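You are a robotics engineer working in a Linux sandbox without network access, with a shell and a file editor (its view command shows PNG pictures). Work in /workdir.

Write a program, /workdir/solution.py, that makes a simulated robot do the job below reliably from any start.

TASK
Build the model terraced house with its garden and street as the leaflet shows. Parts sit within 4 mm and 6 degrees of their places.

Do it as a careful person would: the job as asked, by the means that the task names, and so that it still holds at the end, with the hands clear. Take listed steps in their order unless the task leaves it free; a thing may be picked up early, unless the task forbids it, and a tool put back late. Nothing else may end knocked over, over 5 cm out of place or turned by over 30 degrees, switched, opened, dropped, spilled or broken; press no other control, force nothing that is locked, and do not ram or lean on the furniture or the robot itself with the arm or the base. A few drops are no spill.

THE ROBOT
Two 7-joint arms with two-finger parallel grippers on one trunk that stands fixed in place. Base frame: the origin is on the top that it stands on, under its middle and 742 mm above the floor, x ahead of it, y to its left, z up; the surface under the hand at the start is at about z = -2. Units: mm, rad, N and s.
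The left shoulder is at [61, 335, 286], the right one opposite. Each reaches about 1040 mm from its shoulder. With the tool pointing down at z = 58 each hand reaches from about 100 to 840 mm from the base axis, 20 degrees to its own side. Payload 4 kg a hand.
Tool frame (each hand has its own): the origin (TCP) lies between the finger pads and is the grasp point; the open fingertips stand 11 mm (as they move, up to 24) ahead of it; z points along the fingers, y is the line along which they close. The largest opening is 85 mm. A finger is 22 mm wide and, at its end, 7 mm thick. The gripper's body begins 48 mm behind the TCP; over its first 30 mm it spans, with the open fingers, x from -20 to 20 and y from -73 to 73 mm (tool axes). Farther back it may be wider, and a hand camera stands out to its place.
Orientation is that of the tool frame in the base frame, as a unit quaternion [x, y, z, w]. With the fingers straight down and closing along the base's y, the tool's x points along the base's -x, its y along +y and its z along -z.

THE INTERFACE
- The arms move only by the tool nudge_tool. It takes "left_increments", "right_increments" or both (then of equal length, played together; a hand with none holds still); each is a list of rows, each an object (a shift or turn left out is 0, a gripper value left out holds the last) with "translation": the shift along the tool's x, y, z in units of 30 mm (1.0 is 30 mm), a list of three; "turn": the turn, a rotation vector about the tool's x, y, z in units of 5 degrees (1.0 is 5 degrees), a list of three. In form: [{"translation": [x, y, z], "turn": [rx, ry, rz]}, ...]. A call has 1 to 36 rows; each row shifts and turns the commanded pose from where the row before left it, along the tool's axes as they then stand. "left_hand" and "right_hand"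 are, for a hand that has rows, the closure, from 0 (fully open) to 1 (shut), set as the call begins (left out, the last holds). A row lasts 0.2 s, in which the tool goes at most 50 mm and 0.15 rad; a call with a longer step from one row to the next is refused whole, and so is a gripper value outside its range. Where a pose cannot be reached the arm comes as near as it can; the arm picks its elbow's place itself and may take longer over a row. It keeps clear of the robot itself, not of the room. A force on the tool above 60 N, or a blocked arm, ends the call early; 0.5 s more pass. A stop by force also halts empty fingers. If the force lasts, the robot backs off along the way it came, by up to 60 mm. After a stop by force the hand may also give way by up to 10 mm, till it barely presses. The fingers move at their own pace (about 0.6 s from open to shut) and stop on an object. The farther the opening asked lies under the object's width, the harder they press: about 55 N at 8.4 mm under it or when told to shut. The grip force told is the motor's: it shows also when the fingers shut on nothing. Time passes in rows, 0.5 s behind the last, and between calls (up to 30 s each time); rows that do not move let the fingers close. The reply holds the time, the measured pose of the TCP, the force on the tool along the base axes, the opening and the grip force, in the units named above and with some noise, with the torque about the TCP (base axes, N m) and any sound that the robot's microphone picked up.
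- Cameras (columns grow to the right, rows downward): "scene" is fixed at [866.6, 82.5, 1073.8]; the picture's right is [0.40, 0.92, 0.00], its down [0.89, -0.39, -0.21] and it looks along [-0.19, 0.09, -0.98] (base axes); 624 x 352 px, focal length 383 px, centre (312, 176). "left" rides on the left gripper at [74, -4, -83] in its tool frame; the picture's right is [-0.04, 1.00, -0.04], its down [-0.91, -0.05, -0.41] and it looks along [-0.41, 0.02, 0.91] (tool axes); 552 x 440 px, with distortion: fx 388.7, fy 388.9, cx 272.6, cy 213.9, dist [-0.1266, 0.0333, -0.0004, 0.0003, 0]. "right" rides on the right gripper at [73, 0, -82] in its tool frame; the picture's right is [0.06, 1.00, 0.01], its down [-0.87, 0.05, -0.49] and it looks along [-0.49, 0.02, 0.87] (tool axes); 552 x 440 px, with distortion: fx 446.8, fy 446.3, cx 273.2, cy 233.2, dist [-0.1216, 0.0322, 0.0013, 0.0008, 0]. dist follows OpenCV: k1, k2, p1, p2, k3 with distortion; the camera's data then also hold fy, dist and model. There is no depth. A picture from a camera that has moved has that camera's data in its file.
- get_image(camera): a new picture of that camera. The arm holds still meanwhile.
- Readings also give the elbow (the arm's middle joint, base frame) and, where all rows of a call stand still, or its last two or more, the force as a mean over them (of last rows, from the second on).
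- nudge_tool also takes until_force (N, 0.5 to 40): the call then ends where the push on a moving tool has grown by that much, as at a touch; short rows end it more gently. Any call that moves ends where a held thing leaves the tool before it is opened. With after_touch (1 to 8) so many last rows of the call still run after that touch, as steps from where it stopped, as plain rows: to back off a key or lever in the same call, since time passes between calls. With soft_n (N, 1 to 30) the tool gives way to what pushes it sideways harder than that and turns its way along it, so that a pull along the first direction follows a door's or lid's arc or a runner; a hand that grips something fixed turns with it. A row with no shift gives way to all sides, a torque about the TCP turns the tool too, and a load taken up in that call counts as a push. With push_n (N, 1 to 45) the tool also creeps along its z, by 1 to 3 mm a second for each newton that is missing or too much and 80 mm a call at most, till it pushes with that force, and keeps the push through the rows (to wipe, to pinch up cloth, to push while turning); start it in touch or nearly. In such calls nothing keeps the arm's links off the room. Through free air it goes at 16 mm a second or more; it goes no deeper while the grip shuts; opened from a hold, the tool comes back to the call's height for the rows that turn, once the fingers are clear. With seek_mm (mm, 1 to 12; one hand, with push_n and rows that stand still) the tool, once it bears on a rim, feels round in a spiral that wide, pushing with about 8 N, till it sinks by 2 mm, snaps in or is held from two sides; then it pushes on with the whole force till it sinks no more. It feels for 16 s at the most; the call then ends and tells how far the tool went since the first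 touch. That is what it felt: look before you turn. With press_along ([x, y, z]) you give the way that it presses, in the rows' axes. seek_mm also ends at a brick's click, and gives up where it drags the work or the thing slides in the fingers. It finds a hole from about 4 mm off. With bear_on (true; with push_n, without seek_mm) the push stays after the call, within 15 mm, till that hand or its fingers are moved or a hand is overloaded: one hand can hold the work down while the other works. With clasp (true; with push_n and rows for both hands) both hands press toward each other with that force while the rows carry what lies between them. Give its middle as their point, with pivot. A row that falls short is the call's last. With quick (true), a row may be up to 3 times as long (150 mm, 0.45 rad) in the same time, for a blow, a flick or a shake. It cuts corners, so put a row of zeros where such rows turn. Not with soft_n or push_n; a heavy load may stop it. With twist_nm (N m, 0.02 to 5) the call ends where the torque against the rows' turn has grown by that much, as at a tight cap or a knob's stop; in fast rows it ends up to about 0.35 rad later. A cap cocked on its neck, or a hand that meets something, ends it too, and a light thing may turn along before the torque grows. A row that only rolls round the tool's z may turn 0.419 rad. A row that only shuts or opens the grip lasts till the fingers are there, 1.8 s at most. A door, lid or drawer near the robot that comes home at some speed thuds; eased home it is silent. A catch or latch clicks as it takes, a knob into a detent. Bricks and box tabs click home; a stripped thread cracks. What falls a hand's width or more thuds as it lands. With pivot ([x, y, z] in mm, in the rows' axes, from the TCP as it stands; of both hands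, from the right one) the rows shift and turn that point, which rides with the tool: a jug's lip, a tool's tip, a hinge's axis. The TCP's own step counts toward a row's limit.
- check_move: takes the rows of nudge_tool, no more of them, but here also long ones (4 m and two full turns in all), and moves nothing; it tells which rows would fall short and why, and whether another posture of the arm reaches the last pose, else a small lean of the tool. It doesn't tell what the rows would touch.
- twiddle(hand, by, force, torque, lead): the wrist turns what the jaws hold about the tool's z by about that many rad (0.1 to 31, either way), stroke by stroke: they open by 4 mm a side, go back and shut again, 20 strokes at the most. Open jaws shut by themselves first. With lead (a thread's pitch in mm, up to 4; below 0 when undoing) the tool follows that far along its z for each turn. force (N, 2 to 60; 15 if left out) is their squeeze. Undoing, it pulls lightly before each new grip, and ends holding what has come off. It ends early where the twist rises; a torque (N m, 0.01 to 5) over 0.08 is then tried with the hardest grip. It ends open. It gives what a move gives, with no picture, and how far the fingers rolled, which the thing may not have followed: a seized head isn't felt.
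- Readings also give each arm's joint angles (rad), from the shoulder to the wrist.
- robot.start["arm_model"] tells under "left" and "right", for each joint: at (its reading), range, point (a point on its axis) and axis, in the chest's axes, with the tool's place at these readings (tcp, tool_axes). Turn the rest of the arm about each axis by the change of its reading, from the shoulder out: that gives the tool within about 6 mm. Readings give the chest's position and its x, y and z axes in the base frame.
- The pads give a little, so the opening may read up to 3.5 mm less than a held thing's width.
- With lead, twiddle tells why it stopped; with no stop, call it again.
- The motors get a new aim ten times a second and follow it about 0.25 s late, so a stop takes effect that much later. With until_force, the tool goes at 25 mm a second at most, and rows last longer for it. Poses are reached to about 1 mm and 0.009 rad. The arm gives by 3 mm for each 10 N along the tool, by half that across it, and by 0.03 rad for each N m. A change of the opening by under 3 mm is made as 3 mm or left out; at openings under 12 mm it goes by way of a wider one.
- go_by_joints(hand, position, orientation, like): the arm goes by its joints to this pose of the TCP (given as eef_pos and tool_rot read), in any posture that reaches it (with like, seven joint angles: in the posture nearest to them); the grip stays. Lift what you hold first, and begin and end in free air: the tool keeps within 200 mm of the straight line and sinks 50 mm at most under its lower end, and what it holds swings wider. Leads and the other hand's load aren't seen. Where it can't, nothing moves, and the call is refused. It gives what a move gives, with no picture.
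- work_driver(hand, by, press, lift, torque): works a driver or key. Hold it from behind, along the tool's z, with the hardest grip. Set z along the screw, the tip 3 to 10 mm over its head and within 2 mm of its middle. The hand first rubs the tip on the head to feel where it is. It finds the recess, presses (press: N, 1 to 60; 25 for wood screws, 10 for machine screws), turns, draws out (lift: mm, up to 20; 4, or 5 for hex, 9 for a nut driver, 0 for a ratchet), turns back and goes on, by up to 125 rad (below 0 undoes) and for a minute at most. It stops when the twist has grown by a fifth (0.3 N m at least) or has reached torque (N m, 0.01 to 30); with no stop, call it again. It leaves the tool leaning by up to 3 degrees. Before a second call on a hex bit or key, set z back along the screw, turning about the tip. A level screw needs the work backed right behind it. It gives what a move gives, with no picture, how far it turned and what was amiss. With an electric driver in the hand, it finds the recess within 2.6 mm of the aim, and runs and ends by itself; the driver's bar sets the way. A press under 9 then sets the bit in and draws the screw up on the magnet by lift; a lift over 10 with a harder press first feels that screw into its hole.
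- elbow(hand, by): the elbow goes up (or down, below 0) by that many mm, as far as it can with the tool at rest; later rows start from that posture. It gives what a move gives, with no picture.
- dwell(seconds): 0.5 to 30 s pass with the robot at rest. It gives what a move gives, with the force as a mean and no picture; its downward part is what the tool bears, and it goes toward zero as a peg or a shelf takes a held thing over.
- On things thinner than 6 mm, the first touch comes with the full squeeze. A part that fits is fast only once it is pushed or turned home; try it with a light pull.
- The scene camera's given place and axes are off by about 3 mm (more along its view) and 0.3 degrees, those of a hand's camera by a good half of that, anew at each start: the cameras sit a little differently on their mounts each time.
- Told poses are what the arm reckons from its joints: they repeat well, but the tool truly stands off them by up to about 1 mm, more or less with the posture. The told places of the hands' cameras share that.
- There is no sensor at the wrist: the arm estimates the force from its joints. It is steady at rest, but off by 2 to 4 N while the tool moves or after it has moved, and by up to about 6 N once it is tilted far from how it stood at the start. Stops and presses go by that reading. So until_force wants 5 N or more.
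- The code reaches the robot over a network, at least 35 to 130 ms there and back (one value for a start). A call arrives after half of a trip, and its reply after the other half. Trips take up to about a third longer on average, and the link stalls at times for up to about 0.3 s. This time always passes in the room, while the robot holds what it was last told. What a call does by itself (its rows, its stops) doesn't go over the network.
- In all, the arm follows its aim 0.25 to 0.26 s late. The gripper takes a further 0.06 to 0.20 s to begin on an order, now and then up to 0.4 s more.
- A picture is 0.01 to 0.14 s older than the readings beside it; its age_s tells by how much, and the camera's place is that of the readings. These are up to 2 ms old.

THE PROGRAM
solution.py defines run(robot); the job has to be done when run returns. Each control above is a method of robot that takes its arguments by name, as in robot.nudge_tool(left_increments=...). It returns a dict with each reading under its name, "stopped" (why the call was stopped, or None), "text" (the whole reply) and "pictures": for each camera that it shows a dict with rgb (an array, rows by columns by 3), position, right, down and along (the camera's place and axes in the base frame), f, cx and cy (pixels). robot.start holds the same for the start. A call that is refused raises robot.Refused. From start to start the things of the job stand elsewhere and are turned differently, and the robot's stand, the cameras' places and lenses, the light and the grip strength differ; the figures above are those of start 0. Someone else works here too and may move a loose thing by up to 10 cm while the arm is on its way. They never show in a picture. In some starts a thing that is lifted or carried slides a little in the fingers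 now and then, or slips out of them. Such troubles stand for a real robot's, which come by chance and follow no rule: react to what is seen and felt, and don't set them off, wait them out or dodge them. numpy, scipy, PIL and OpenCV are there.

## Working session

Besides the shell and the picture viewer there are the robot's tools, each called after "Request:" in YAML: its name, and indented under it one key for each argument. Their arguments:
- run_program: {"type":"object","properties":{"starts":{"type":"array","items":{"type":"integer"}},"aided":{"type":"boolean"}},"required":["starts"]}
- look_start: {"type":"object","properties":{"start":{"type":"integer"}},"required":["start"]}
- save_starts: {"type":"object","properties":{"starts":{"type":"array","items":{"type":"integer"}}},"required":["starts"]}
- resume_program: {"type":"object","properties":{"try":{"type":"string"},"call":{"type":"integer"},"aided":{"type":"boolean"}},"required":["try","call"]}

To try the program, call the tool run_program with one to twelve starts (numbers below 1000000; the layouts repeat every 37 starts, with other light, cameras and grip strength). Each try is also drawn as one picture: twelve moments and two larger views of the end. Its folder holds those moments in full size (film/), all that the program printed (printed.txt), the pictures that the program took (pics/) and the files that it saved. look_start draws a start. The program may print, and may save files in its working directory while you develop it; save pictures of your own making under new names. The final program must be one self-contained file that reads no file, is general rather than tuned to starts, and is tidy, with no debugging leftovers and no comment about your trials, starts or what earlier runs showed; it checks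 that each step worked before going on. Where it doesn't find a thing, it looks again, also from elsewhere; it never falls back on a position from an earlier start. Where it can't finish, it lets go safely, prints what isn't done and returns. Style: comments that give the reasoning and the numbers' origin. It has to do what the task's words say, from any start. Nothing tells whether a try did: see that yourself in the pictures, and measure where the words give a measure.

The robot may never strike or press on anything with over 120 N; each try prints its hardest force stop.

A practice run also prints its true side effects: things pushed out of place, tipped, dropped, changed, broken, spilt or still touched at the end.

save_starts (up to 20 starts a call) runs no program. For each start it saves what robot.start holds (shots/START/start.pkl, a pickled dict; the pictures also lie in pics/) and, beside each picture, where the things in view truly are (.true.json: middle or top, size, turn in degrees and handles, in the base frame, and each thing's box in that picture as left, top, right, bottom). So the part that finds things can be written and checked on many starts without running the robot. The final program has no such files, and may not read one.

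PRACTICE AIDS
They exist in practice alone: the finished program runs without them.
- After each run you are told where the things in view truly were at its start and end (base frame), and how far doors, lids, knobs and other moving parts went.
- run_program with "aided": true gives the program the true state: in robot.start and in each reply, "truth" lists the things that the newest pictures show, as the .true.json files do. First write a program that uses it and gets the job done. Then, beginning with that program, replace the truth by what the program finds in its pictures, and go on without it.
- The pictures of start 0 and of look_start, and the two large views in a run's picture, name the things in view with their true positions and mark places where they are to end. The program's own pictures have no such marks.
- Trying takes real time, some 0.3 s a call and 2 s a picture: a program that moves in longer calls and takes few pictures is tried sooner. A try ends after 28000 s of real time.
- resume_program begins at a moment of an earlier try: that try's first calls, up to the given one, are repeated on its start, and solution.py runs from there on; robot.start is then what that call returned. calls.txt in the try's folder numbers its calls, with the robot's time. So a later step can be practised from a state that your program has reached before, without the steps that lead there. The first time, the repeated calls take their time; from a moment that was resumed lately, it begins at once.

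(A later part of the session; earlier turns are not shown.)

```bash
cd /workdir && cat src/01_geom.py src/02_shapes.py
```

```text
"""Builds the model terraced house, with its garden and street, in the leaflet's order."""
import itertools
from functools import cached_property, lru_cache

import cv2
import numpy as np
from scipy.spatial import ConvexHull
from scipy.spatial.transform import Rotation

X, Y, Z = np.eye(3)
DEG = np.pi / 180


# ---------------------------------------------------------------------------------------------
# Poses: 4 x 4 matrices, in mm and rad
# ---------------------------------------------------------------------------------------------

def pose(position=(0, 0, 0), turn=(0, 0, 0)):
    """The pose with this position and this rotation vector."""
    matrix = np.eye(4)
    matrix[:3, :3] = cv2.Rodrigues(np.asarray(turn, float))[0]
    matrix[:3, 3] = position
    return matrix


def poses(positions, turns):
    """Many poses at once."""
    positions, turns = np.broadcast_arrays(positions, turns)
    matrices = np.tile(np.eye(4), (len(turns), 1, 1))
    matrices[:, :3, :3], matrices[:, :3, 3] = Rotation.from_rotvec(np.array(turns, float)).as_matrix(), positions
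    return matrices


def frame(position, x_axis, y_axis, z_axis):
    matrix = np.eye(4)
    matrix[:3] = np.column_stack([x_axis, y_axis, z_axis, position])
    return matrix


def inv(matrix):
    return np.linalg.inv(matrix)


def apply(matrix, points):
    return np.asarray(points) @ matrix[:3, :3].T + matrix[:3, 3]


def rotate(matrix, vectors):
    return np.asarray(vectors) @ matrix[:3, :3].T


def raised(matrix, height):
    return pose((0, 0, height)) @ matrix


def turn_between(start, end):
    """Rotation vector, in base axes, that takes one pose's axes to the other's."""
    return Rotation.from_matrix(end[:3, :3] @ start[:3, :3].T).as_rotvec()


def squared(matrix):
    """The pose with its axes made exactly square and of unit length."""
    return pose(matrix[:3, 3], Rotation.from_matrix(unit(matrix[:3, :3])).as_rotvec())


def near(first, second, mm, degrees):
    return length((first - second)[:3, 3]) < mm and length(turn_between(first, second)) < degrees * DEG


def length(vectors):
    return np.linalg.norm(vectors, axis=-1)


def unit(vectors):
    return vectors / np.maximum(length(vectors), 1e-9)[..., None]


# ---------------------------------------------------------------------------------------------
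# Shapes: every thing is a few convex solids, with printed lines and coloured patches
# ---------------------------------------------------------------------------------------------

# Colours as ranges of log(red / green), log(blue / green) and brightness. They are wide enough for
# the cameras' casts (about 0.1 either way) and for faces in shade (a third as bright as the top).
COLOURS = {
    "wood": ((0.02, 0.30), (-0.50, -0.14), (60, 255)),
    "cream": ((-0.08, 0.12), (-0.22, 0.05), (50, 255)),
    "white": ((-0.12, 0.12), (-0.12, 0.10), (140, 255)),
    "tiles": ((-0.08, 0.15), (-0.12, 0.12), (30, 255)),
    "slate": ((-0.12, 0.08), (-0.01, 0.20), (40, 160)),
    "glass": ((-0.40, 0.08), (-0.08, 0.30), (10, 200)),
    "black": ((-0.06, 0.20), (-0.15, 0.15), (0, 75)),
    "brick": ((0.28, 0.90), (-0.55, 0.05), (25, 170)),
    "stock": ((0.06, 0.30), (-0.40, -0.10), (30, 150)),
    "clay": ((0.26, 0.75), (-0.65, -0.12), (60, 220)),
    "red": ((0.75, 2.50), (-0.30, 0.35), (15, 150)),
    "leaf": ((-1.20, -0.25), (-1.40, -0.30), (20, 150)),
    "lawn": ((-0.35, -0.05), (-0.80, -0.10), (80, 230)),
    "paper": ((-0.12, 0.15), (-0.25, 0.10), (140, 255)),
    "print": ((-0.05, 0.90), (-0.55, 0.10), (20, 220)),
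    "felt": ((-0.70, -0.08), (-0.25, 0.02), (20, 130)),
}


def box(xs, ys, zs):
    """Corners of a box; a single number stands for that much to either side of zero."""
    spans = [(-span, span) if np.isscalar(span) else span for span in (xs, ys, zs)]
    return np.array(list(itertools.product(*spans)), float)


def prism(outline, height):
    return np.array([(x, y, z) for x, y in outline for z in (0, height)], float)


def ring(radius, z, x=0.0, y=0.0, sides=20):
    angles = np.arange(sides + 1) * 2 * np.pi / sides
    return np.column_stack([x + radius * np.cos(angles), y + radius * np.sin(angles),
                            np.full(sides + 1, float(z))])


def turned(profile, x=0.0, y=0.0, sides=20):
    """Corners of a solid of revolution, from (radius, height) pairs."""
    return np.vstack([ring(radius, z, x, y, sides)[:-1] for radius, z in profile])


def peg(x, y, foot, top):
    return turned([(2.5, foot), (2.5, top - 2.5), (1.2, top)], x, y)


class Solid:
    """The convex hull of some corners, as planes (outward normal, offset), edges and triangles."""

    def __init__(self, corners, colour):
        hull = ConvexHull(corners)
        self.colour = colour
        self.corners = corners[hull.vertices]
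        self.low, self.high = self.corners.min(0), self.corners.max(0)
        self.middle = (self.low + self.high) / 2
        self.radius = length(self.corners - self.middle).max()
        self.planes = np.unique(hull.equations.round(5) + 0.0, axis=0)
        self.triangles, self.normals = corners[hull.simplices], hull.equations[:, :3]
        self.edges = [(*corners[np.delete(hull.simplices[i], k)], self.normals[i], self.normals[j])
                      for i, row in enumerate(hull.neighbors) for k, j in enumerate(row)
                      if i < j and self.normals[i] @ self.normals[j] < 0.9999]

    def outside(self, points):
        """How far points lie outside (at least); negative inside."""
        return (points @ self.planes[:, :3].T + self.planes[:, 3]).max(-1)

    def crossing(self, origins, rays, swell=0.0):
        """Where the lines origin + t * ray enter and leave; they miss where enter > leave."""
        height = origins @ self.planes[:, :3].T + self.planes[:, 3] - swell
        rate = rays @ self.planes[:, :3].T
        rate = np.where(np.abs(rate) < 1e-9, 1e-9, rate)
        t = -height / rate
        return np.where(rate < 0, t, -np.inf).max(-1), np.where(rate > 0, t, np.inf).min(-1)


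class Shape:
    """A thing's model, with sample points on its edges and faces to compare with pictures.

    solids:  (corners, colour); one without a colour takes up room but is not looked for
    lines:   (points, outward normal) of printed lines and the rims of holes
    patches: (corners of a box, colour) for the surface inside that box
    """

    def __init__(self, solids, lines=(), patches=(), scale=1.0, pitch=1.5):
        self.solids = [Solid(corners * scale, colour) for corners, colour in solids]
        self.corners = np.vstack([solid.corners for solid in self.solids])
        self.low, self.high = self.corners.min(0), self.corners.max(0)
        self.middle = (self.low + self.high) / 2
        self.radius = length(self.corners - self.middle).max()
        drawn = [solid for solid in self.solids if solid.colour]
        edges = [edge for solid in drawn for edge in solid.edges]
        for points, normal in lines:
            points = np.asarray(points, float) * scale
            edges += [(a, b, normal, normal) for a, b in zip(points, points[1:])]
        points, steps, sides = self._along(edges, pitch)
        # Shuffled, so that the first few samples stand for all.
        bare = np.random.default_rng(0).permutation(np.flatnonzero(self.outside(points) > -0.1))
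        self.points, self.steps, self.sides = points[bare], steps[bare], sides[bare]
        # Facets that meet at under 25 degrees stand for a smooth surface: only its outline shows.
        bend = (self.sides[:, 0] * self.sides[:, 1]).sum(1)
        self.sharp = (bend < np.cos(25 * DEG)) | (bend > 0.9999)
        self.cage = np.vstack([self.corners, self._along(
            [edge for solid in self.solids for edge in solid.edges], 3.0)[0]])
        self._paint(drawn, [(corners * scale, colour) for corners, colour in patches])

    @staticmethod
    def _along(edges, pitch):
        """Points along edges, the stretch of edge each stands for, and the two faces' normals."""
        edges = np.array(edges, float)
        counts = np.maximum(1, np.round(length(edges[:, 1] - edges[:, 0]) / pitch)).astype(int)
        which = np.repeat(np.arange(len(edges)), counts)
        steps = ((edges[:, 1] - edges[:, 0]) / counts[:, None])[which]
        index = np.concatenate([np.arange(count) + 0.5 for count in counts])
        return edges[which, 0] + steps * index[:, None], steps, edges[which, 2:]

    def _paint(self, solids, patches, count=900):
        """Scatters spots over the outer surface and notes each one's normal and colour."""
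        triangles = np.vstack([solid.triangles for solid in solids])
        normals = np.vstack([solid.normals for solid in solids])
        number = list(COLOURS).index
        colours = np.array([number(solid.colour) for solid in solids for _ in solid.triangles])
        areas = length(np.cross(triangles[:, 1] - triangles[:, 0], triangles[:, 2] - triangles[:, 0]))
        longest = length(triangles - np.roll(triangles, 1, axis=1)).max(1)
        areas *= np.clip(12 * longest / areas, 1, 3)     # narrow faces tell most about the place
        random = np.random.default_rng(0)
        which = random.choice(len(areas), count, p=areas / areas.sum())
        spots = (triangles[which] * random.dirichlet(np.ones(3), count)[:, :, None]).sum(1)
        normals, colours = normals[which], colours[which]
        for corners, colour in patches:
            colours[((spots > corners.min(0) - 0.01) & (spots < corners.max(0) + 0.01)).all(1)] = number(colour)
        bare = self.outside(spots + 0.5 * normals) > 0.2
        self.spots, self.spot_normals, self.spot_colours = spots[bare], normals[bare], colours[bare]

    def outside(self, points):
        return np.min([solid.outside(points) for solid in self.solids], axis=0)

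    def clearance(self, points, enough):
        """How near the nearest point comes; distances over `enough` are not worked out."""
        points = points[((points > self.low - enough) & (points < self.high + enough)).all(1)]
        for solid in self.solids if len(points) else ():
            margin = max(enough, 0)
            near = points[((points > solid.low - margin) & (points < solid.high + margin)).all(1)]
            if len(near):
                enough = min(enough, solid.outside(near).min())
        return enough

    def blocks(self, eye, points, swell, spare):
        """Which sight lines from eye to points enter the shape over `spare` mm before they end."""
        reach, rays = length(points - eye), unit(points - eye)
        blocked = np.zeros(len(points), bool)
        for solid in self.solids:
            along = np.clip(rays @ (solid.middle - eye), 0, reach)
            near = np.flatnonzero(~blocked & (length(eye + rays * along[:, None] - solid.middle)
                                              < solid.radius + 3))
            if len(near):
                enter, leave = solid.crossing(eye, rays[near], swell)
                blocked[near] = (0 < enter) & (enter < leave) & (enter < reach[near] - spare)
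        return blocked


class Thing:
    """A shape at a pose in the base frame."""

    def __init__(self, name, shape, where):
        self.name, self.shape, self.pose = name, shape, where
        self.merit = 0.0                                 # how well it matched the pictures

    @property
    def middle(self):
        return apply(self.pose, self.shape.middle)

    @property
    def corners(self):
        return apply(self.pose, self.shape.corners)

    def at(self, where):
        return Thing(self.name, self.shape, where)

    def overlaps(self, other):
        """Whether a good share of this thing's core lies in the other, or right against it."""
        core = apply(inv(other.pose) @ self.pose, 0.6 * self.shape.spots[:60] + 0.4 * self.shape.middle)
        return (length(self.middle - other.middle) < self.shape.radius + other.shape.radius
                and (other.shape.outside(core) < 3).mean() > 0.15)

    def gap(self, others, enough):
        """The narrowest gap to other things, `enough` at the most; negative where they overlap."""
        middle, corners, inward = self.middle, self.corners, inv(self.pose)
        for other in others:
            if length(other.middle - middle) < self.shape.radius + other.shape.radius + enough:
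                enough = other.shape.clearance(apply(inv(other.pose), corners), enough)
                enough = self.shape.clearance(apply(inward @ other.pose, other.shape.cage), enough)
        return enough


# --- The hand, in its tool frame (from the robot's description and its outline in pictures) ---

WIDEST = 85.2
PAD_LENGTH, PAD_HALF_WIDTH = 37.5, 11.0


def fingertip(width):
    """How far the tips stand ahead of the TCP: they swing on 57.5 mm links, from 11 to 24 mm."""
    return np.sqrt(57.5 ** 2 - (width / 2 - 5.7) ** 2) - 33


@lru_cache(maxsize=None)
def hand_shape(width):
    tip, gap = fingertip(width), width / 2
    linkage = [(14, gap + 1, tip - 39), (14, gap + 14, tip - 38), (14, gap + 29, tip - 45),
               (19.5, gap + 1, tip - 50), (19.5, gap + 14, tip - 50), (14, gap + 33, tip - 52),
               (14, 63 + 0.1 * width, -62 - 0.28 * width), (14, 58 + 0.1 * width, -72 - 0.28 * width),
               (19.5, 7, -85)]
    finger = [(box(PAD_HALF_WIDTH, (gap, gap + 7), (tip - PAD_LENGTH, tip)), "black"),
              (box(8, (gap + 7, gap + 13.5), (tip - 39, tip - 6)), None),
              (np.array([(side * x, y, z) for x, y, z in linkage for side in (-1, 1)]), None)]
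    camera = [(x, y, z) for x, z in ((60, -88), (80, -77), (98, -107), (76, -120), (36, -126), (36, -112))
              for y in (-22, 22)]
    body = [np.vstack([box(19, 22, (-47, -47)), box(24, 42, (-82, -100))]),
            turned([(30, -90), (38, -104), (38, -150), (46, -155), (50, -350)], sides=10),
            np.array(camera, float), box((-56, -28), 22, (-126, -78)), box((0, 82), 46, (-195, -145))]
    return Shape([(corners * (1, side, 1), colour) for corners, colour in finger for side in (-1, 1)]
                 + [(corners, None) for corners in body])


def pads_shape(width):
    """The two pads as they look, which is a little smaller than they are to the touch."""
    pad = box(10.5, (width / 2, width / 2 + 7.1), (-36.6, -0.9)) + fingertip(width) * Z
    rest = [box(8, (width / 2 + 7.1, width / 2 + 13.5), (-50, -7)), box(7, (width / 2 + 1, width / 2 + 13.5), (-50, -36.6))]
    return Shape([(corners * (1, side, 1), colour) for side in (-1, 1) for corners, colour in
                  [(pad, "tiles")] + [(block + fingertip(width) * Z, None) for block in rest]], pitch=0.7)


# --- The kit, as measured in close pictures, for a plot 240 mm wide; it comes in several sizes. ---
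# A part's origin is the middle of its underside. The plot's is the middle of its top, with x to
# the right and y to the back as seen from the street.

HOUSE_Y, HALF_FRONT, HALF_SIDE = 40.0, 70.0, 50.0       # the walls' middle lines
POST_TOP, WALL_HEIGHT = 132.0, 65.0
BAY, PATH = (27.0, -25.5), (-34.0, -36.0)
RAILINGS = ((-84.0, -64.0), (20.0, -64.0))
TREE, PILLAR_BOX, LAMP = (102.0, -45.0), (-85.0, -95.0), (62.0, -94.0)
CHIMNEY_X, CHIMNEY_Z, CHIMNEY_PEG = -70.0, 54.0, 87.0   # on the roof
SHORT_PEG, LONG_PEG = 12.0, 56.0
MAT_HEIGHT = 7.5


def holes(places, height):
    return [(ring(3, z, x, y), normal) for x, y in places for z, normal in ((height, Z), (0, -Z))]


def rectangle(xs, ys, z):
    return [(xs[i], ys[j], z) for i, j in ((0, 0), (1, 0), (1, 1), (0, 1), (0, 0))]


def plot_model():
    # A post is four bars that leave two grooves, 5.6 mm wide for walls of 4 mm.
    bars = [box((-8.8, 8.8), (2.8, 8.8), (0, POST_TOP)), box((2.8, 8.8), (-8.8, 2.8), (0, POST_TOP)),
            box(2.8, 2.8, (0, POST_TOP)), box((-8.8, -2.8), (-8.8, -2.8), (0, POST_TOP))]
    posts = [((bar + (HALF_FRONT, HALF_SIDE, 0)) * (i, j, 1) + (0, HOUSE_Y, 0), "cream")
             for bar in bars for i in (-1, 1) for j in (-1, 1)]
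    short = [(PATH[0], PATH[1] + side) for side in (-12, 12)] + [TREE, PILLAR_BOX, LAMP]
    short += [(x + side, y) for x, y in RAILINGS for side in (-27, 27)]
    pegs = [(peg(x, y, 0, SHORT_PEG), "wood") for x, y in short]
    pegs += [(peg(BAY[0] + side, BAY[1], 0, LONG_PEG), "wood") for side in (-11, 11)]
    return dict(solids=[(box(120, 110, (-10, 0)), "lawn")] + posts + pegs,
                lines=[(rectangle((-70, 70), (-10, 90), 0), Z), ([(-120, -66, 0), (120, -66, 0)], Z)],
                patches=[(box(120, 110, (-10, -0.1)), "wood"), (box(120, (-110, -66), 0), "white"),
                         (box(70, (-10, 90), 0), "wood")], pitch=2.0)


def wall_model(width, face, back=None, panes=()):
    half = width / 2
    patches = [(box(half, (-2, -2), (0, WALL_HEIGHT)), face), (box(half, (2, 2), (0, WALL_HEIGHT)), back or face)]
    patches += [(box(xs, (-2, -2 if back else 2), zs), "glass") for xs, zs in panes]
    return dict(solids=[(box(half, 2, (0, WALL_HEIGHT)), "wood")], patches=patches, pitch=2.0)


def roof_model():
    gable = [(x, y, z) for x in (-82, 82) for y, z in ((-66, 6), (66, 6), (-66, 8), (66, 8), (0, 51))]
    return dict(solids=[(np.array(gable, float), "slate"), (box((-48, 79), 3, (47, 62)), "clay"),
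                        (box((CHIMNEY_X - 13, CHIMNEY_X + 13), 22, (36, CHIMNEY_Z)), "tiles"),
                        (box(60, 40, (0, 6)), None)]
                + [(peg(CHIMNEY_X, side, CHIMNEY_Z, CHIMNEY_PEG), "wood") for side in (-11, 11)],
                patches=[(box((side, side), 66, (0, 51)), "brick") for side in (-82, 82)], pitch=2.0)


def mat_model():
    """The mat that the kit is laid out on, with its eight pairs of bars and its three pegs."""
    bars = [(box((x - 30, x + 30), (y + side * 2.8, y + side * 8.8), (0, 17)), "wood")
            for x in (-372, -224) for y in (126, 54, -18, -90) for side in (-1, 1)]
    pegs = [(peg(394, y, 0, 16), "wood") for y in (125, 65, 5)]
    return dict(solids=[(box(440.5, 163, (-MAT_HEIGHT, 0)), "wood")] + bars + pegs,
                lines=[(rectangle((-436, 436), (-158.5, 158.5), 0), Z)],
                patches=[(box(436, 158.5, 0), "felt")], pitch=4.0)


def leaflet_model():
    """An A3 board on a stand, leaning back at 60 degrees; the origin is its lower edge's middle."""
    board = apply(pose(turn=60 * DEG * X), box(210, (0, 297), (-2, 0)))
    return dict(solids=[(board, "paper"), (np.vstack([board + 4 * Y, box(210, (150, 200), 0)]), None)], pitch=6.0)


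def bay_outline(half, front_half, front):
    return [(side * x, y) for x, y in ((half, 12), (half, 0), (front_half, front)) for side in (-1, 1)]


MODELS = {
    "leaflet": leaflet_model(),
    "mat": mat_model(),
    "plot": plot_model(),
    "roof": roof_model(),
    "long wall": wall_model(132.8, "print"),
    "door wall": wall_model(132.8, "cream", "wood", [((-45, -23), (8, 58)), ((6, 48), (4, 50))]),
    "yard wall": wall_model(132.8, "stock", panes=[((-17, 17), (12, 56))]),
    "window wall": wall_model(132.8, "brick", panes=[((-43, -17), (10, 55)), ((17, 43), (10, 55))]),
    "plain wall": wall_model(92.8, "brick"),
    "bay window": dict(solids=[(prism(bay_outline(24, 15, -12), 46), "cream")],
                       lines=holes([(-11, 0), (11, 0)], 46),
                       patches=[(box(xs, (-12, -2), (15, 38)), "glass") for xs in ((-22, -17), 10, (17, 22))]),
    "bay roof": dict(solids=[(prism(bay_outline(26, 17, -14), 11), "slate")],
                     lines=holes([(-11, 0), (11, 0)], 11)),
    "path": dict(solids=[(box(13, 21, (0, 10)), "cream")], lines=holes([(0, -12), (0, 12)], 10),
                 patches=[(box(13, 21, (10, 10)), "tiles")]),
    "stack": dict(solids=[(box(11, 20, (0, 24)), "brick")], lines=holes([(0, -11), (0, 11)], 24)),
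    "railing": dict(solids=[(box(34, 6, (0, 11)), "brick"), (box(23, 1.2, (11, 26)), "black"),
                            (box(23, 1.2, (26, 31)), None)], lines=holes([(-27, 0), (27, 0)], 11)),
    "pot": dict(solids=[(turned([(7.2, 0), (7.2, 3)]), "clay"), (turned([(6.4, 3), (6.0, 16)]), "clay"),
                        (turned([(7.0, 16), (7.0, 19)]), "clay")], lines=holes([(0, 0)], 19)),
    "pillar box": dict(solids=[(turned([(9.5, 0), (9.5, 38)]), "red"),
                               (turned([(10.5, 38), (10.5, 41), (8, 43.5), (3, 45)]), "red")]),
    "tree": dict(solids=[(turned([(7, 0), (7, 12)]), "stock"), (turned([(3.5, 12), (3.5, 24)]), "stock"),
                         (turned([(4, 22), (11, 28), (15, 38), (14.5, 48), (11, 58), (6, 65), (1, 68)]), "leaf")]),
    "lamp": dict(solids=[(turned([(7, 0), (7, 12), (3, 20)]), "black"), (turned([(2.8, 20), (2.8, 66)]), "black"),
                         (turned([(4, 66), (7, 78)]), "wood"), (turned([(7.5, 78), (0.5, 86)]), "black")]),
}


ROUND = ("pot", "pillar box", "tree", "lamp")
ONE_WAY = ("plot", "mat", "leaflet", "roof", "door wall", "bay window", "bay roof")


def period(name):
    """The turn about its own z after which a thing is the same again."""
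    return 0.0 if name in ROUND else 2 * np.pi if name in ONE_WAY else np.pi


@lru_cache(maxsize=None)
def model(name, scale):
    return Shape(scale=scale, **MODELS[name])
```

```bash
cd /workdir && cat src/03_vision.py src/04_search.py
```

```text
# ---------------------------------------------------------------------------------------------
# Pictures, and fitting shapes to the edges in them
# ---------------------------------------------------------------------------------------------

SHARP, SOFT, BROAD = 1.0, 2.2, 4.5      # px by which edges are blurred to find them from afar


def likeness_table():
    """How like each of COLOURS (rows) every colour of 6 bits a channel (columns) is."""
    logs = np.log(np.array(list(itertools.product(range(2, 256, 4), repeat=3))) + 10)
    traits = np.column_stack([logs[:, 0] - logs[:, 1], logs[:, 2] - logs[:, 1], logs.mean(1)])
    rows = []
    for red, blue, bright in COLOURS.values():
        low, high = np.array([red, blue, np.log(np.add(bright, 10))]).T
        rows.append(np.exp(-0.5 * length((traits - np.clip(traits, low, high)) / (0.06, 0.06, 0.2)) ** 2))
    return np.array(rows, np.float32)


LIKENESS = likeness_table()


class View:
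    """One picture, freed of its distortion, with the camera's pose and the hands as they stood."""

    def __init__(self, picture):
        rgb = np.asarray(picture["rgb"], np.uint8)
        self.pose = squared(frame(picture["position"], picture["right"], picture["down"], picture["along"]))
        self.arm, self.hands = None, []
        border = 20 if "dist" in picture else 0          # room for the corners, which move outward
        self.f, self.centre = picture["f"], np.array([picture["cx"], picture["cy"]]) - 0.5 + border
        self.size = np.array(rgb.shape[1::-1]) + 2 * border
        lens = np.array([[self.f, 0, picture["cx"] - 0.5],
                         [0, picture.get("fy", self.f), picture["cy"] - 0.5], [0, 0, 1]])
        ideal = np.array([[self.f, 0, self.centre[0]], [0, self.f, self.centre[1]], [0, 0, 1]])
        u, v = cv2.initUndistortRectifyMap(lens, np.asarray(picture.get("dist", np.zeros(5)), float), None,
                                           ideal, tuple(self.size), cv2.CV_32FC1)
        self.rgb = cv2.remap(rgb, u, v, cv2.INTER_CUBIC, borderMode=cv2.BORDER_REPLICATE)
        self.filled = (u > 2) & (v > 2) & (u < rgb.shape[1] - 3) & (v < rgb.shape[0] - 3)
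        self.filled[[0, -1]] = self.filled[:, [0, -1]] = False

    @cached_property
    def tones(self):
        """Each pixel's colour, as a column of the LIKENESS table."""
        return (cv2.GaussianBlur(self.rgb, (0, 0), 0.8) // 4 @ np.array([4096, 64, 1], np.int32)).ravel()

    @cached_property
    def clear(self):
        """Which pixels show the room rather than a hand."""
        pixels = np.stack(np.meshgrid(*[np.arange(2, side, 4) for side in self.size]), -1)
        far = apply(self.pose, 2000 * np.dstack([(pixels - self.centre) / self.f, np.ones(pixels.shape[:2])]))
        hidden = np.zeros(pixels.shape[:2], bool)
        for hand in self.hands:
            inward = inv(hand.pose)
            hidden |= hand.shape.blocks(apply(inward, self.eye), apply(inward, far.reshape(-1, 3)),
                                        2.0, 0.0).reshape(hidden.shape)
        return (self.filled & (cv2.resize(hidden.astype(np.uint8), tuple(self.size)) == 0)).ravel()

    @cached_property
    def edges(self):
        """For each width of blur, the edges near a pixel: strength times exp(2i * their angle)."""
        image = cv2.GaussianBlur(16 * np.sqrt(self.rgb.astype(np.float32) + 10), (0, 0), 0.8)
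        slope = (cv2.Sobel(image, -1, 0, 1) - 1j * cv2.Sobel(image, -1, 1, 0)) / 8
        slope = np.sqrt((slope * slope).sum(2))
        crest = cv2.Canny((-100 * slope.imag).astype(np.int16), (100 * slope.real).astype(np.int16),
                          100, 100, L2gradient=True) > 0
        # The grain and the felt's speckle make slopes of up to about 4 levels a pixel.
        field = crest * slope * slope / (np.abs(slope) ** 2 + 4 ** 2)
        spread = {}
        for blur in (SHARP, SOFT, BROAD):
            both = cv2.GaussianBlur(np.dstack([field.real, field.imag]), (0, 0), blur) * 2.5 * blur
            spread[blur] = (both / np.maximum(length(both), 1)[..., None]).view(np.complex64).ravel()
        return spread

    @property
    def eye(self):
        return self.pose[:3, 3]

    def project(self, points):
        """Pixels and depths of points."""
        local = (points - self.eye) @ self.pose[:3, :3]
        depth = local[..., 2]
        return local[..., :2] / np.maximum(depth, 1)[..., None] * self.f + self.centre, depth

    def covers(self, points):
        pixels, depth = self.project(points)
        u, v = np.clip(pixels.round().astype(int), 0, self.size - 1).T
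        return (depth > 20) & (pixels > 1).all(-1) & (pixels < self.size - 2).all(-1) & self.filled[v, u]

    def shows(self, thing, points, others):
        """Which of these points of a thing (base frame) are in the picture and not hidden."""
        shown = self.covers(points)
        shown[shown] = in_sight(self.eye, points[shown], thing, [*others, *self.hands])
        return shown

    def outline(self, thing, others):
        """A thing's visible edge samples: base-frame points and the stretch each stands for."""
        shape = thing.shape
        sight = apply(inv(thing.pose), self.eye) - shape.points
        first, second = ((shape.sides * sight[:, None]).sum(2) > 0).T
        drawn = np.where(shape.sharp, first | second, first ^ second)
        points, steps = apply(thing.pose, shape.points[drawn]), rotate(thing.pose, shape.steps[drawn])
        shown = self.shows(thing, points, others)
        return points[shown], steps[shown]

    def edge_lines(self, points, steps):
        """Edge samples in the picture: pixels, unit normals and lengths."""
        pixels = self.project(points)[0]
        along = self.project(points + steps)[0] - pixels
        return pixels, unit(along[:, ::-1] * (1, -1)), length(along)

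    def nearest_edges(self, pixels, normals, reach):
        """Along each normal, the offset (px) and contrast of the likeliest edge within reach."""
        offsets = np.arange(-reach - 1.5, reach + 1.6, 0.5)
        image, profile = self.rgb.astype(np.float32), 0
        for aside in (-2, -1, 0, 1, 2):                  # averaging along the edge quiets the grain
            at = (pixels + aside * normals[:, ::-1] * (1, -1))[:, None] + offsets[:, None] * normals[:, None]
            profile = profile + cv2.remap(image, at.astype(np.float32), None, cv2.INTER_CUBIC,
                                          borderMode=cv2.BORDER_REPLICATE) / 5
        slope = length(profile[:, 3:] - profile[:, :-3]) / 1.5
        before, here, after = slope[:, :-2], slope[:, 1:-1], slope[:, 2:]
        offsets = (offsets[3:] + offsets[:-3])[1:-1] / 2
        merit = np.sqrt(here) * ((here >= before) & (here > after)) * np.exp(-0.5 * (offsets / reach) ** 2)
        pick = np.arange(len(pixels)), merit.argmax(1)
        before, here, after = before[pick], here[pick], after[pick]
        between = 0.25 * (before - after) / np.minimum(before - 2 * here + after, -1e-6)
        return offsets[pick[1]] + np.clip(between, -0.25, 0.25), here * (merit[pick] > 0)


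def in_sight(eye, points, thing, others):
    """Which points of a thing can be seen from the eye, past the thing itself and the others."""
    seen = np.ones(len(points), bool)
    reach, rays = length(points - eye), unit(points - eye)
    for other in [thing] + [other for other in others if other is not thing]:
        along = np.clip(rays @ (other.middle - eye), 0, reach)
        near = seen & (length(eye + rays * along[:, None] - other.middle) < other.shape.radius + 3)
        if near.any():
            into = inv(other.pose)
            swell, spare = (-0.25, 0.0) if other is thing else (1.0, 6.0)
            seen[near] = ~other.shape.blocks(apply(into, eye), apply(into, points[near]), swell, spare)
    return seen


class Play:
    """A doubt shared by the poses of some things or views: they may shift, turn and grow together.

    The spreads (mm, degrees; one number or three) are along and about the axes of `axes`, a pose in
    the base frame or, with `own`, in each member's own frame.
    """

    def __init__(self, members, axes, shift, turn, growth=0.0, own=False):
        self.members, self.axes, self.own = members, axes.copy(), own
        self.spread = np.r_[np.ones(3) * shift, np.ones(3) * turn * DEG, growth]
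        self.taken, self.change = np.zeros(7), np.eye(4)    # so far: in spreads, and as a matrix

    def rates(self, member, points, gradients):
        """How edges at these points would move in the picture if they moved with a member."""
        if member not in self.members:
            return np.zeros((len(points), 7))
        axes = member.pose @ self.axes if self.own else self.axes
        arms, gradients = apply(inv(axes), points), gradients @ axes[:3, :3]
        return np.column_stack([gradients, np.cross(arms, gradients), (arms * gradients).sum(1)]) * self.spread

    def take(self, step):
        self.taken += step
        step = step * self.spread
        change = self.axes @ pose(step[:3], step[3:6]) @ np.diag([*[1 + step[6]] * 3, 1]) @ inv(self.axes)
        self.change = change @ self.change
        for member in self.members:
            member.pose = member.pose @ change if self.own else change @ member.pose


def fit(things, views, plays, others=(), reaches=(5, 4, 3, 2, 2, 1.5, 1.5), focus=None):
    """Moves things and views, within their plays, till the things' edges lie on the pictures'.

    Robust least squares, with the search for edges narrowed round by round. Edges far from
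    `focus` count less, so that what is measured there does not hang on distant features.
    """
    for reach in reaches:
        rows, misses, weights = [], [], []
        for view, thing in itertools.product(views, things):
            points, steps = view.outline(thing, [*things, *others])
            if len(points) < 4:
                continue
            pixels, normals, lengths = view.edge_lines(points, steps)
            miss, contrast = view.nearest_edges(pixels, normals, reach)
            slant = -((pixels - view.centre) * normals).sum(1) / view.f
            gradients = rotate(view.pose, np.column_stack([normals, slant])) * view.f
            gradients /= view.project(points)[1][:, None]
            rows.append(np.hstack([play.rates(thing, points, gradients) - play.rates(view, points, gradients)
                                   for play in plays]))
            misses.append(miss)
            # One reading for each 4 px of edge, good to half a pixel where the contrast is fair.
            weight = np.minimum(lengths / 4, 1) * contrast ** 2 / (contrast ** 2 + 15 ** 2) / 0.5 ** 2
            if focus is not None:
                weight /= 1 + (length(points[:, None] - focus).min(1) / 45) ** 2
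            weights.append(weight)
        if not rows:
            return
        rows, misses, weights = np.vstack(rows), np.concatenate(misses), np.concatenate(weights)
        taken, step = np.concatenate([play.taken for play in plays]), np.zeros(rows.shape[1])
        for _ in range(4):
            trust = weights / (1 + ((misses - rows @ step) / (0.4 * reach)) ** 2) ** 2
            step = np.linalg.solve(rows.T @ (rows * trust[:, None]) + np.eye(len(step)),
                                   rows.T @ (trust * misses) - taken)
        for play, part in zip(plays, step.reshape(-1, 7)):
            play.take(part)



# ---------------------------------------------------------------------------------------------
# Searching: many poses of a shape are compared with the pictures at once
# ---------------------------------------------------------------------------------------------

def tally(shape, trials, view, blur, edges, spots):
    """For each trial pose: the sums of edge agreement, edge weight, colour likeness and colour weight
    over those of the given edge samples and spots that face the camera and fall in the picture."""
    local = (inv(view.pose)[:3].astype(np.float32) @ trials.astype(np.float32)).transpose(1, 0, 2)
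    eyes = np.column_stack([-np.einsum("inj,in->nj", local[..., :3], local[..., 3]),
                            (local[..., 0] ** 2).sum(0)])
    local = np.ascontiguousarray(local)

    def columns(vectors, last):
        return np.vstack([vectors.T, np.ones(len(vectors)) * last]).astype(np.float32)

    def facing(points, normals):
        return eyes @ columns(normals, -(points * normals).sum(1))

    def project(points):
        x, y, depth = local @ columns(points, 1)
        near = 1 / np.maximum(depth, 1)
        x, y = x * near, y * near
        u, v = (np.clip(side * np.float32(view.f) + np.float32(middle + 0.5), 0, int(size) - 1).astype(np.int32)
                for side, middle, size in zip((x, y), view.centre, view.size))
        return x, y, near, v * int(view.size[0]) + u

    x, y, near, pixel = project(shape.points[edges])
    first, second = (facing(shape.points[edges], shape.sides[edges, k]) > 0 for k in (0, 1))
    dx, dy, dz = local @ columns(shape.steps[edges], 0)
    dx, dy = dx - x * dz, dy - y * dz
    square, field = dx * dx + dy * dy + 1e-9, view.edges[blur][pixel]
    weight = np.sqrt(square) * near * (view.clear[pixel] & ((first ^ second) | first & shape.sharp[edges]))
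    # An edge between two faces in view may well be faint, so the outline counts double.
    weight *= 1 + (first ^ second).astype(np.float32)
    agreement = (field.real * (dx * dx - dy * dy) + field.imag * 2 * dx * dy) / square
    _, _, near, pixel = project(shape.spots[spots])
    area = np.maximum(facing(shape.spots[spots], shape.spot_normals[spots]), 0) * near * near * view.clear[pixel]
    likeness = LIKENESS[shape.spot_colours[spots], view.tones[pixel]]
    return np.array([(agreement * weight).sum(1), weight.sum(1), (likeness * area).sum(1), area.sum(1)])


def merit(shape, sums, edge_count, spot_count):
    """Edge agreement times colour likeness, from 0 to 1; less for a pose that is barely in view."""
    unseen = 0.04 / 300                                  # as if 4% more samples, 300 mm off, disagreed
    edges = sums[0] / (sums[1] + unseen * edge_count * length(shape.steps[:50]).mean())
    return np.maximum(edges, 0.01) * sums[2] / (sums[3] + unseen * spot_count / 2)


class Match:
    """Judges poses near a thing's present one, by those of its samples that nothing hides there."""

    def __init__(self, thing, views, others, count=150):
        self.shape, self.samples = thing.shape, []
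        edges = np.arange(min(len(self.shape.points), 12 * count))
        spots = np.arange(min(len(self.shape.spots), 2 * count))
        self.counts = len(edges), len(spots)
        for view in views:
            eye = apply(inv(thing.pose), view.eye)
            # Faces seen nearly edge-on may turn either way within the search.
            slant = (self.shape.sides[edges] * unit(eye - self.shape.points[edges])[:, None]).sum(2)
            drawn = edges[(slant.max(1) > 0) & (self.shape.sharp[edges] | (slant.min(1) < 0.1))]
            turned_to = spots[(self.shape.spot_normals[spots] * (eye - self.shape.spots[spots])).sum(1) > 0]
            shown = view.shows(thing, apply(thing.pose, np.vstack([self.shape.points[drawn],
                                                                   self.shape.spots[turned_to]])), others)
            if shown.any():
                self.samples.append((view, drawn[shown[:len(drawn)]], turned_to[shown[len(drawn):]]))

    def __call__(self, trials, blur=SHARP):
        sums = sum((tally(self.shape, trials, view, blur, edges, spots) for view, edges, spots in self.samples),
                   np.zeros((4, len(trials))))
        return merit(self.shape, sums, *self.counts)


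def likelihood(thing, views, others, blur=SOFT):
    return Match(thing, views, others)(thing.pose[None], blur)[0]


def search(thing, views, others, play, blurs=(SOFT, SOFT, SHARP, SHARP), count=120):
    """Moves a thing to the best of many random poses within the play, closing in round by round."""
    match, random = Match(thing, views, others), np.random.default_rng(0)
    best, spread = np.zeros((1, 7)), 1.0
    for blur in blurs:
        steps = np.vstack([best, best[random.integers(len(best), size=count)]
                           + random.normal(size=(count, 7)) * play.spread * spread])
        changes = poses(steps[:, :3], steps[:, 3:6])
        changes[:, :3, :3] *= 1 + steps[:, 6, None, None]
        trials = play.axes @ changes @ (inv(play.axes) @ thing.pose)
        merits = match(trials, blur)
        order = np.argsort(-merits)
        best, spread = steps[order[:5]], spread * 0.55
    thing.pose = trials[order[0]]
    return merits[order[0]]


def sweep(shape, views, places, attitudes, blur=SOFT, wanted=12):
    """The likeliest poses, three at most for one spot, out of every attitude at every place.

    All are judged by a few samples, the best eighth of them by more, and so on.
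    """
    colours = np.unique(shape.spot_colours)
    middles = places + (attitudes[:, :3] @ np.r_[shape.middle, 1]).mean(0)
    pixels = [np.clip(view.project(middles)[0].round().astype(int), 0, view.size - 1) @ (1, view.size[0])
              for view in views]
    covered = np.array([view.clear[pixel] for view, pixel in zip(views, pixels)])
    alike = np.array([LIKENESS[colours[:, None], view.tones[pixel]].max(0) for view, pixel in zip(views, pixels)])
    likely = np.flatnonzero((alike * covered).sum(0) > 0.3 * covered.sum(0))
    place, attitude = np.repeat(likely, len(attitudes)), np.tile(np.arange(len(attitudes)), len(likely))

    def trials(which):
        matrices = attitudes[attitude[which]]
        matrices[:, :3, 3] += places[place[which]]
        return matrices

    # Few samples go further when they are such as can be seen from above.
    up = shape.sides @ attitudes[0, 2, :3]
    edges = np.flatnonzero((up.max(1) > -0.1) & (shape.sharp | (up.min(1) < 0.4)))
    spots = np.flatnonzero(shape.spot_normals @ attitudes[0, 2, :3] > -0.1)
    smooth = 1 / (0.12 + shape.sharp[edges].mean())      # of a smooth surface's edges few are outline
    for count in (16, 48, 150):
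        if count < 150 and len(place) < 150000 / count:
            continue
        some_edges, some_spots = edges[:int(count * smooth)], spots[:count // 2 + 6]
        sums = np.zeros((4, len(place)))
        for view, cover in zip(views, covered):
            seen = np.flatnonzero(cover[place])
            for which in np.array_split(seen, 1 + len(seen) * len(some_edges) // 40000):
                sums[:, which] += tally(shape, trials(which), view, blur, some_edges, some_spots)
        order = np.argsort(-merit(shape, sums, len(some_edges), len(some_spots)))[:max(len(place) // 8, 1500)]
        place, attitude = place[order], attitude[order]
    found, rest = [], trials(slice(None))
    rivals = np.zeros(len(rest))
    while len(rest) and len(found) < wanted:
        found.append(rest[0])
        offsets = apply(inv(rest[0]), rest[:, :3] @ np.r_[shape.middle, 1]) - shape.middle
        apart = length(offsets) + shape.radius * np.abs(rest - rest[0])[:, :3, :3].max((1, 2))
        rivals += (np.abs(offsets) < shape.high - shape.middle + 6).all(1)
        keep = (apart > 8 + shape.radius / 6) & (rivals < 3)
        rest, rivals = rest[keep], rivals[keep]
    return found


def spun(shape, attitude, span, step):
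    """An attitude, set on z = 0 with its middle over the origin, at headings `step` mm apart at its rim."""
    corners = rotate(attitude, shape.corners - shape.middle)
    standing = pose(-corners[:, 2].min() * Z) @ attitude @ pose(-shape.middle)
    count = max(1, round(span * length(corners[:, :2]).max() / step))
    return poses(np.zeros(3), np.outer(np.arange(count) * span / count, Z)) @ standing


def toppled(shape, down):
    """The attitude in which a shape comes to rest once it has fallen toward one of its own directions."""
    planes = Solid(shape.corners, None).planes
    for _ in range(4):
        down = planes[np.argmin(-(planes @ np.r_[shape.middle, 1]) / np.maximum(planes[:, :3] @ down, 1e-6)), :3]
    return pose(turn=Rotation.align_vectors(-Z, down)[0].as_rotvec())


def lattice(half_x, half_y, step):
    return np.array(list(itertools.product(np.arange(-half_x, half_x, step), np.arange(-half_y, half_y, step), [0.0])))
```

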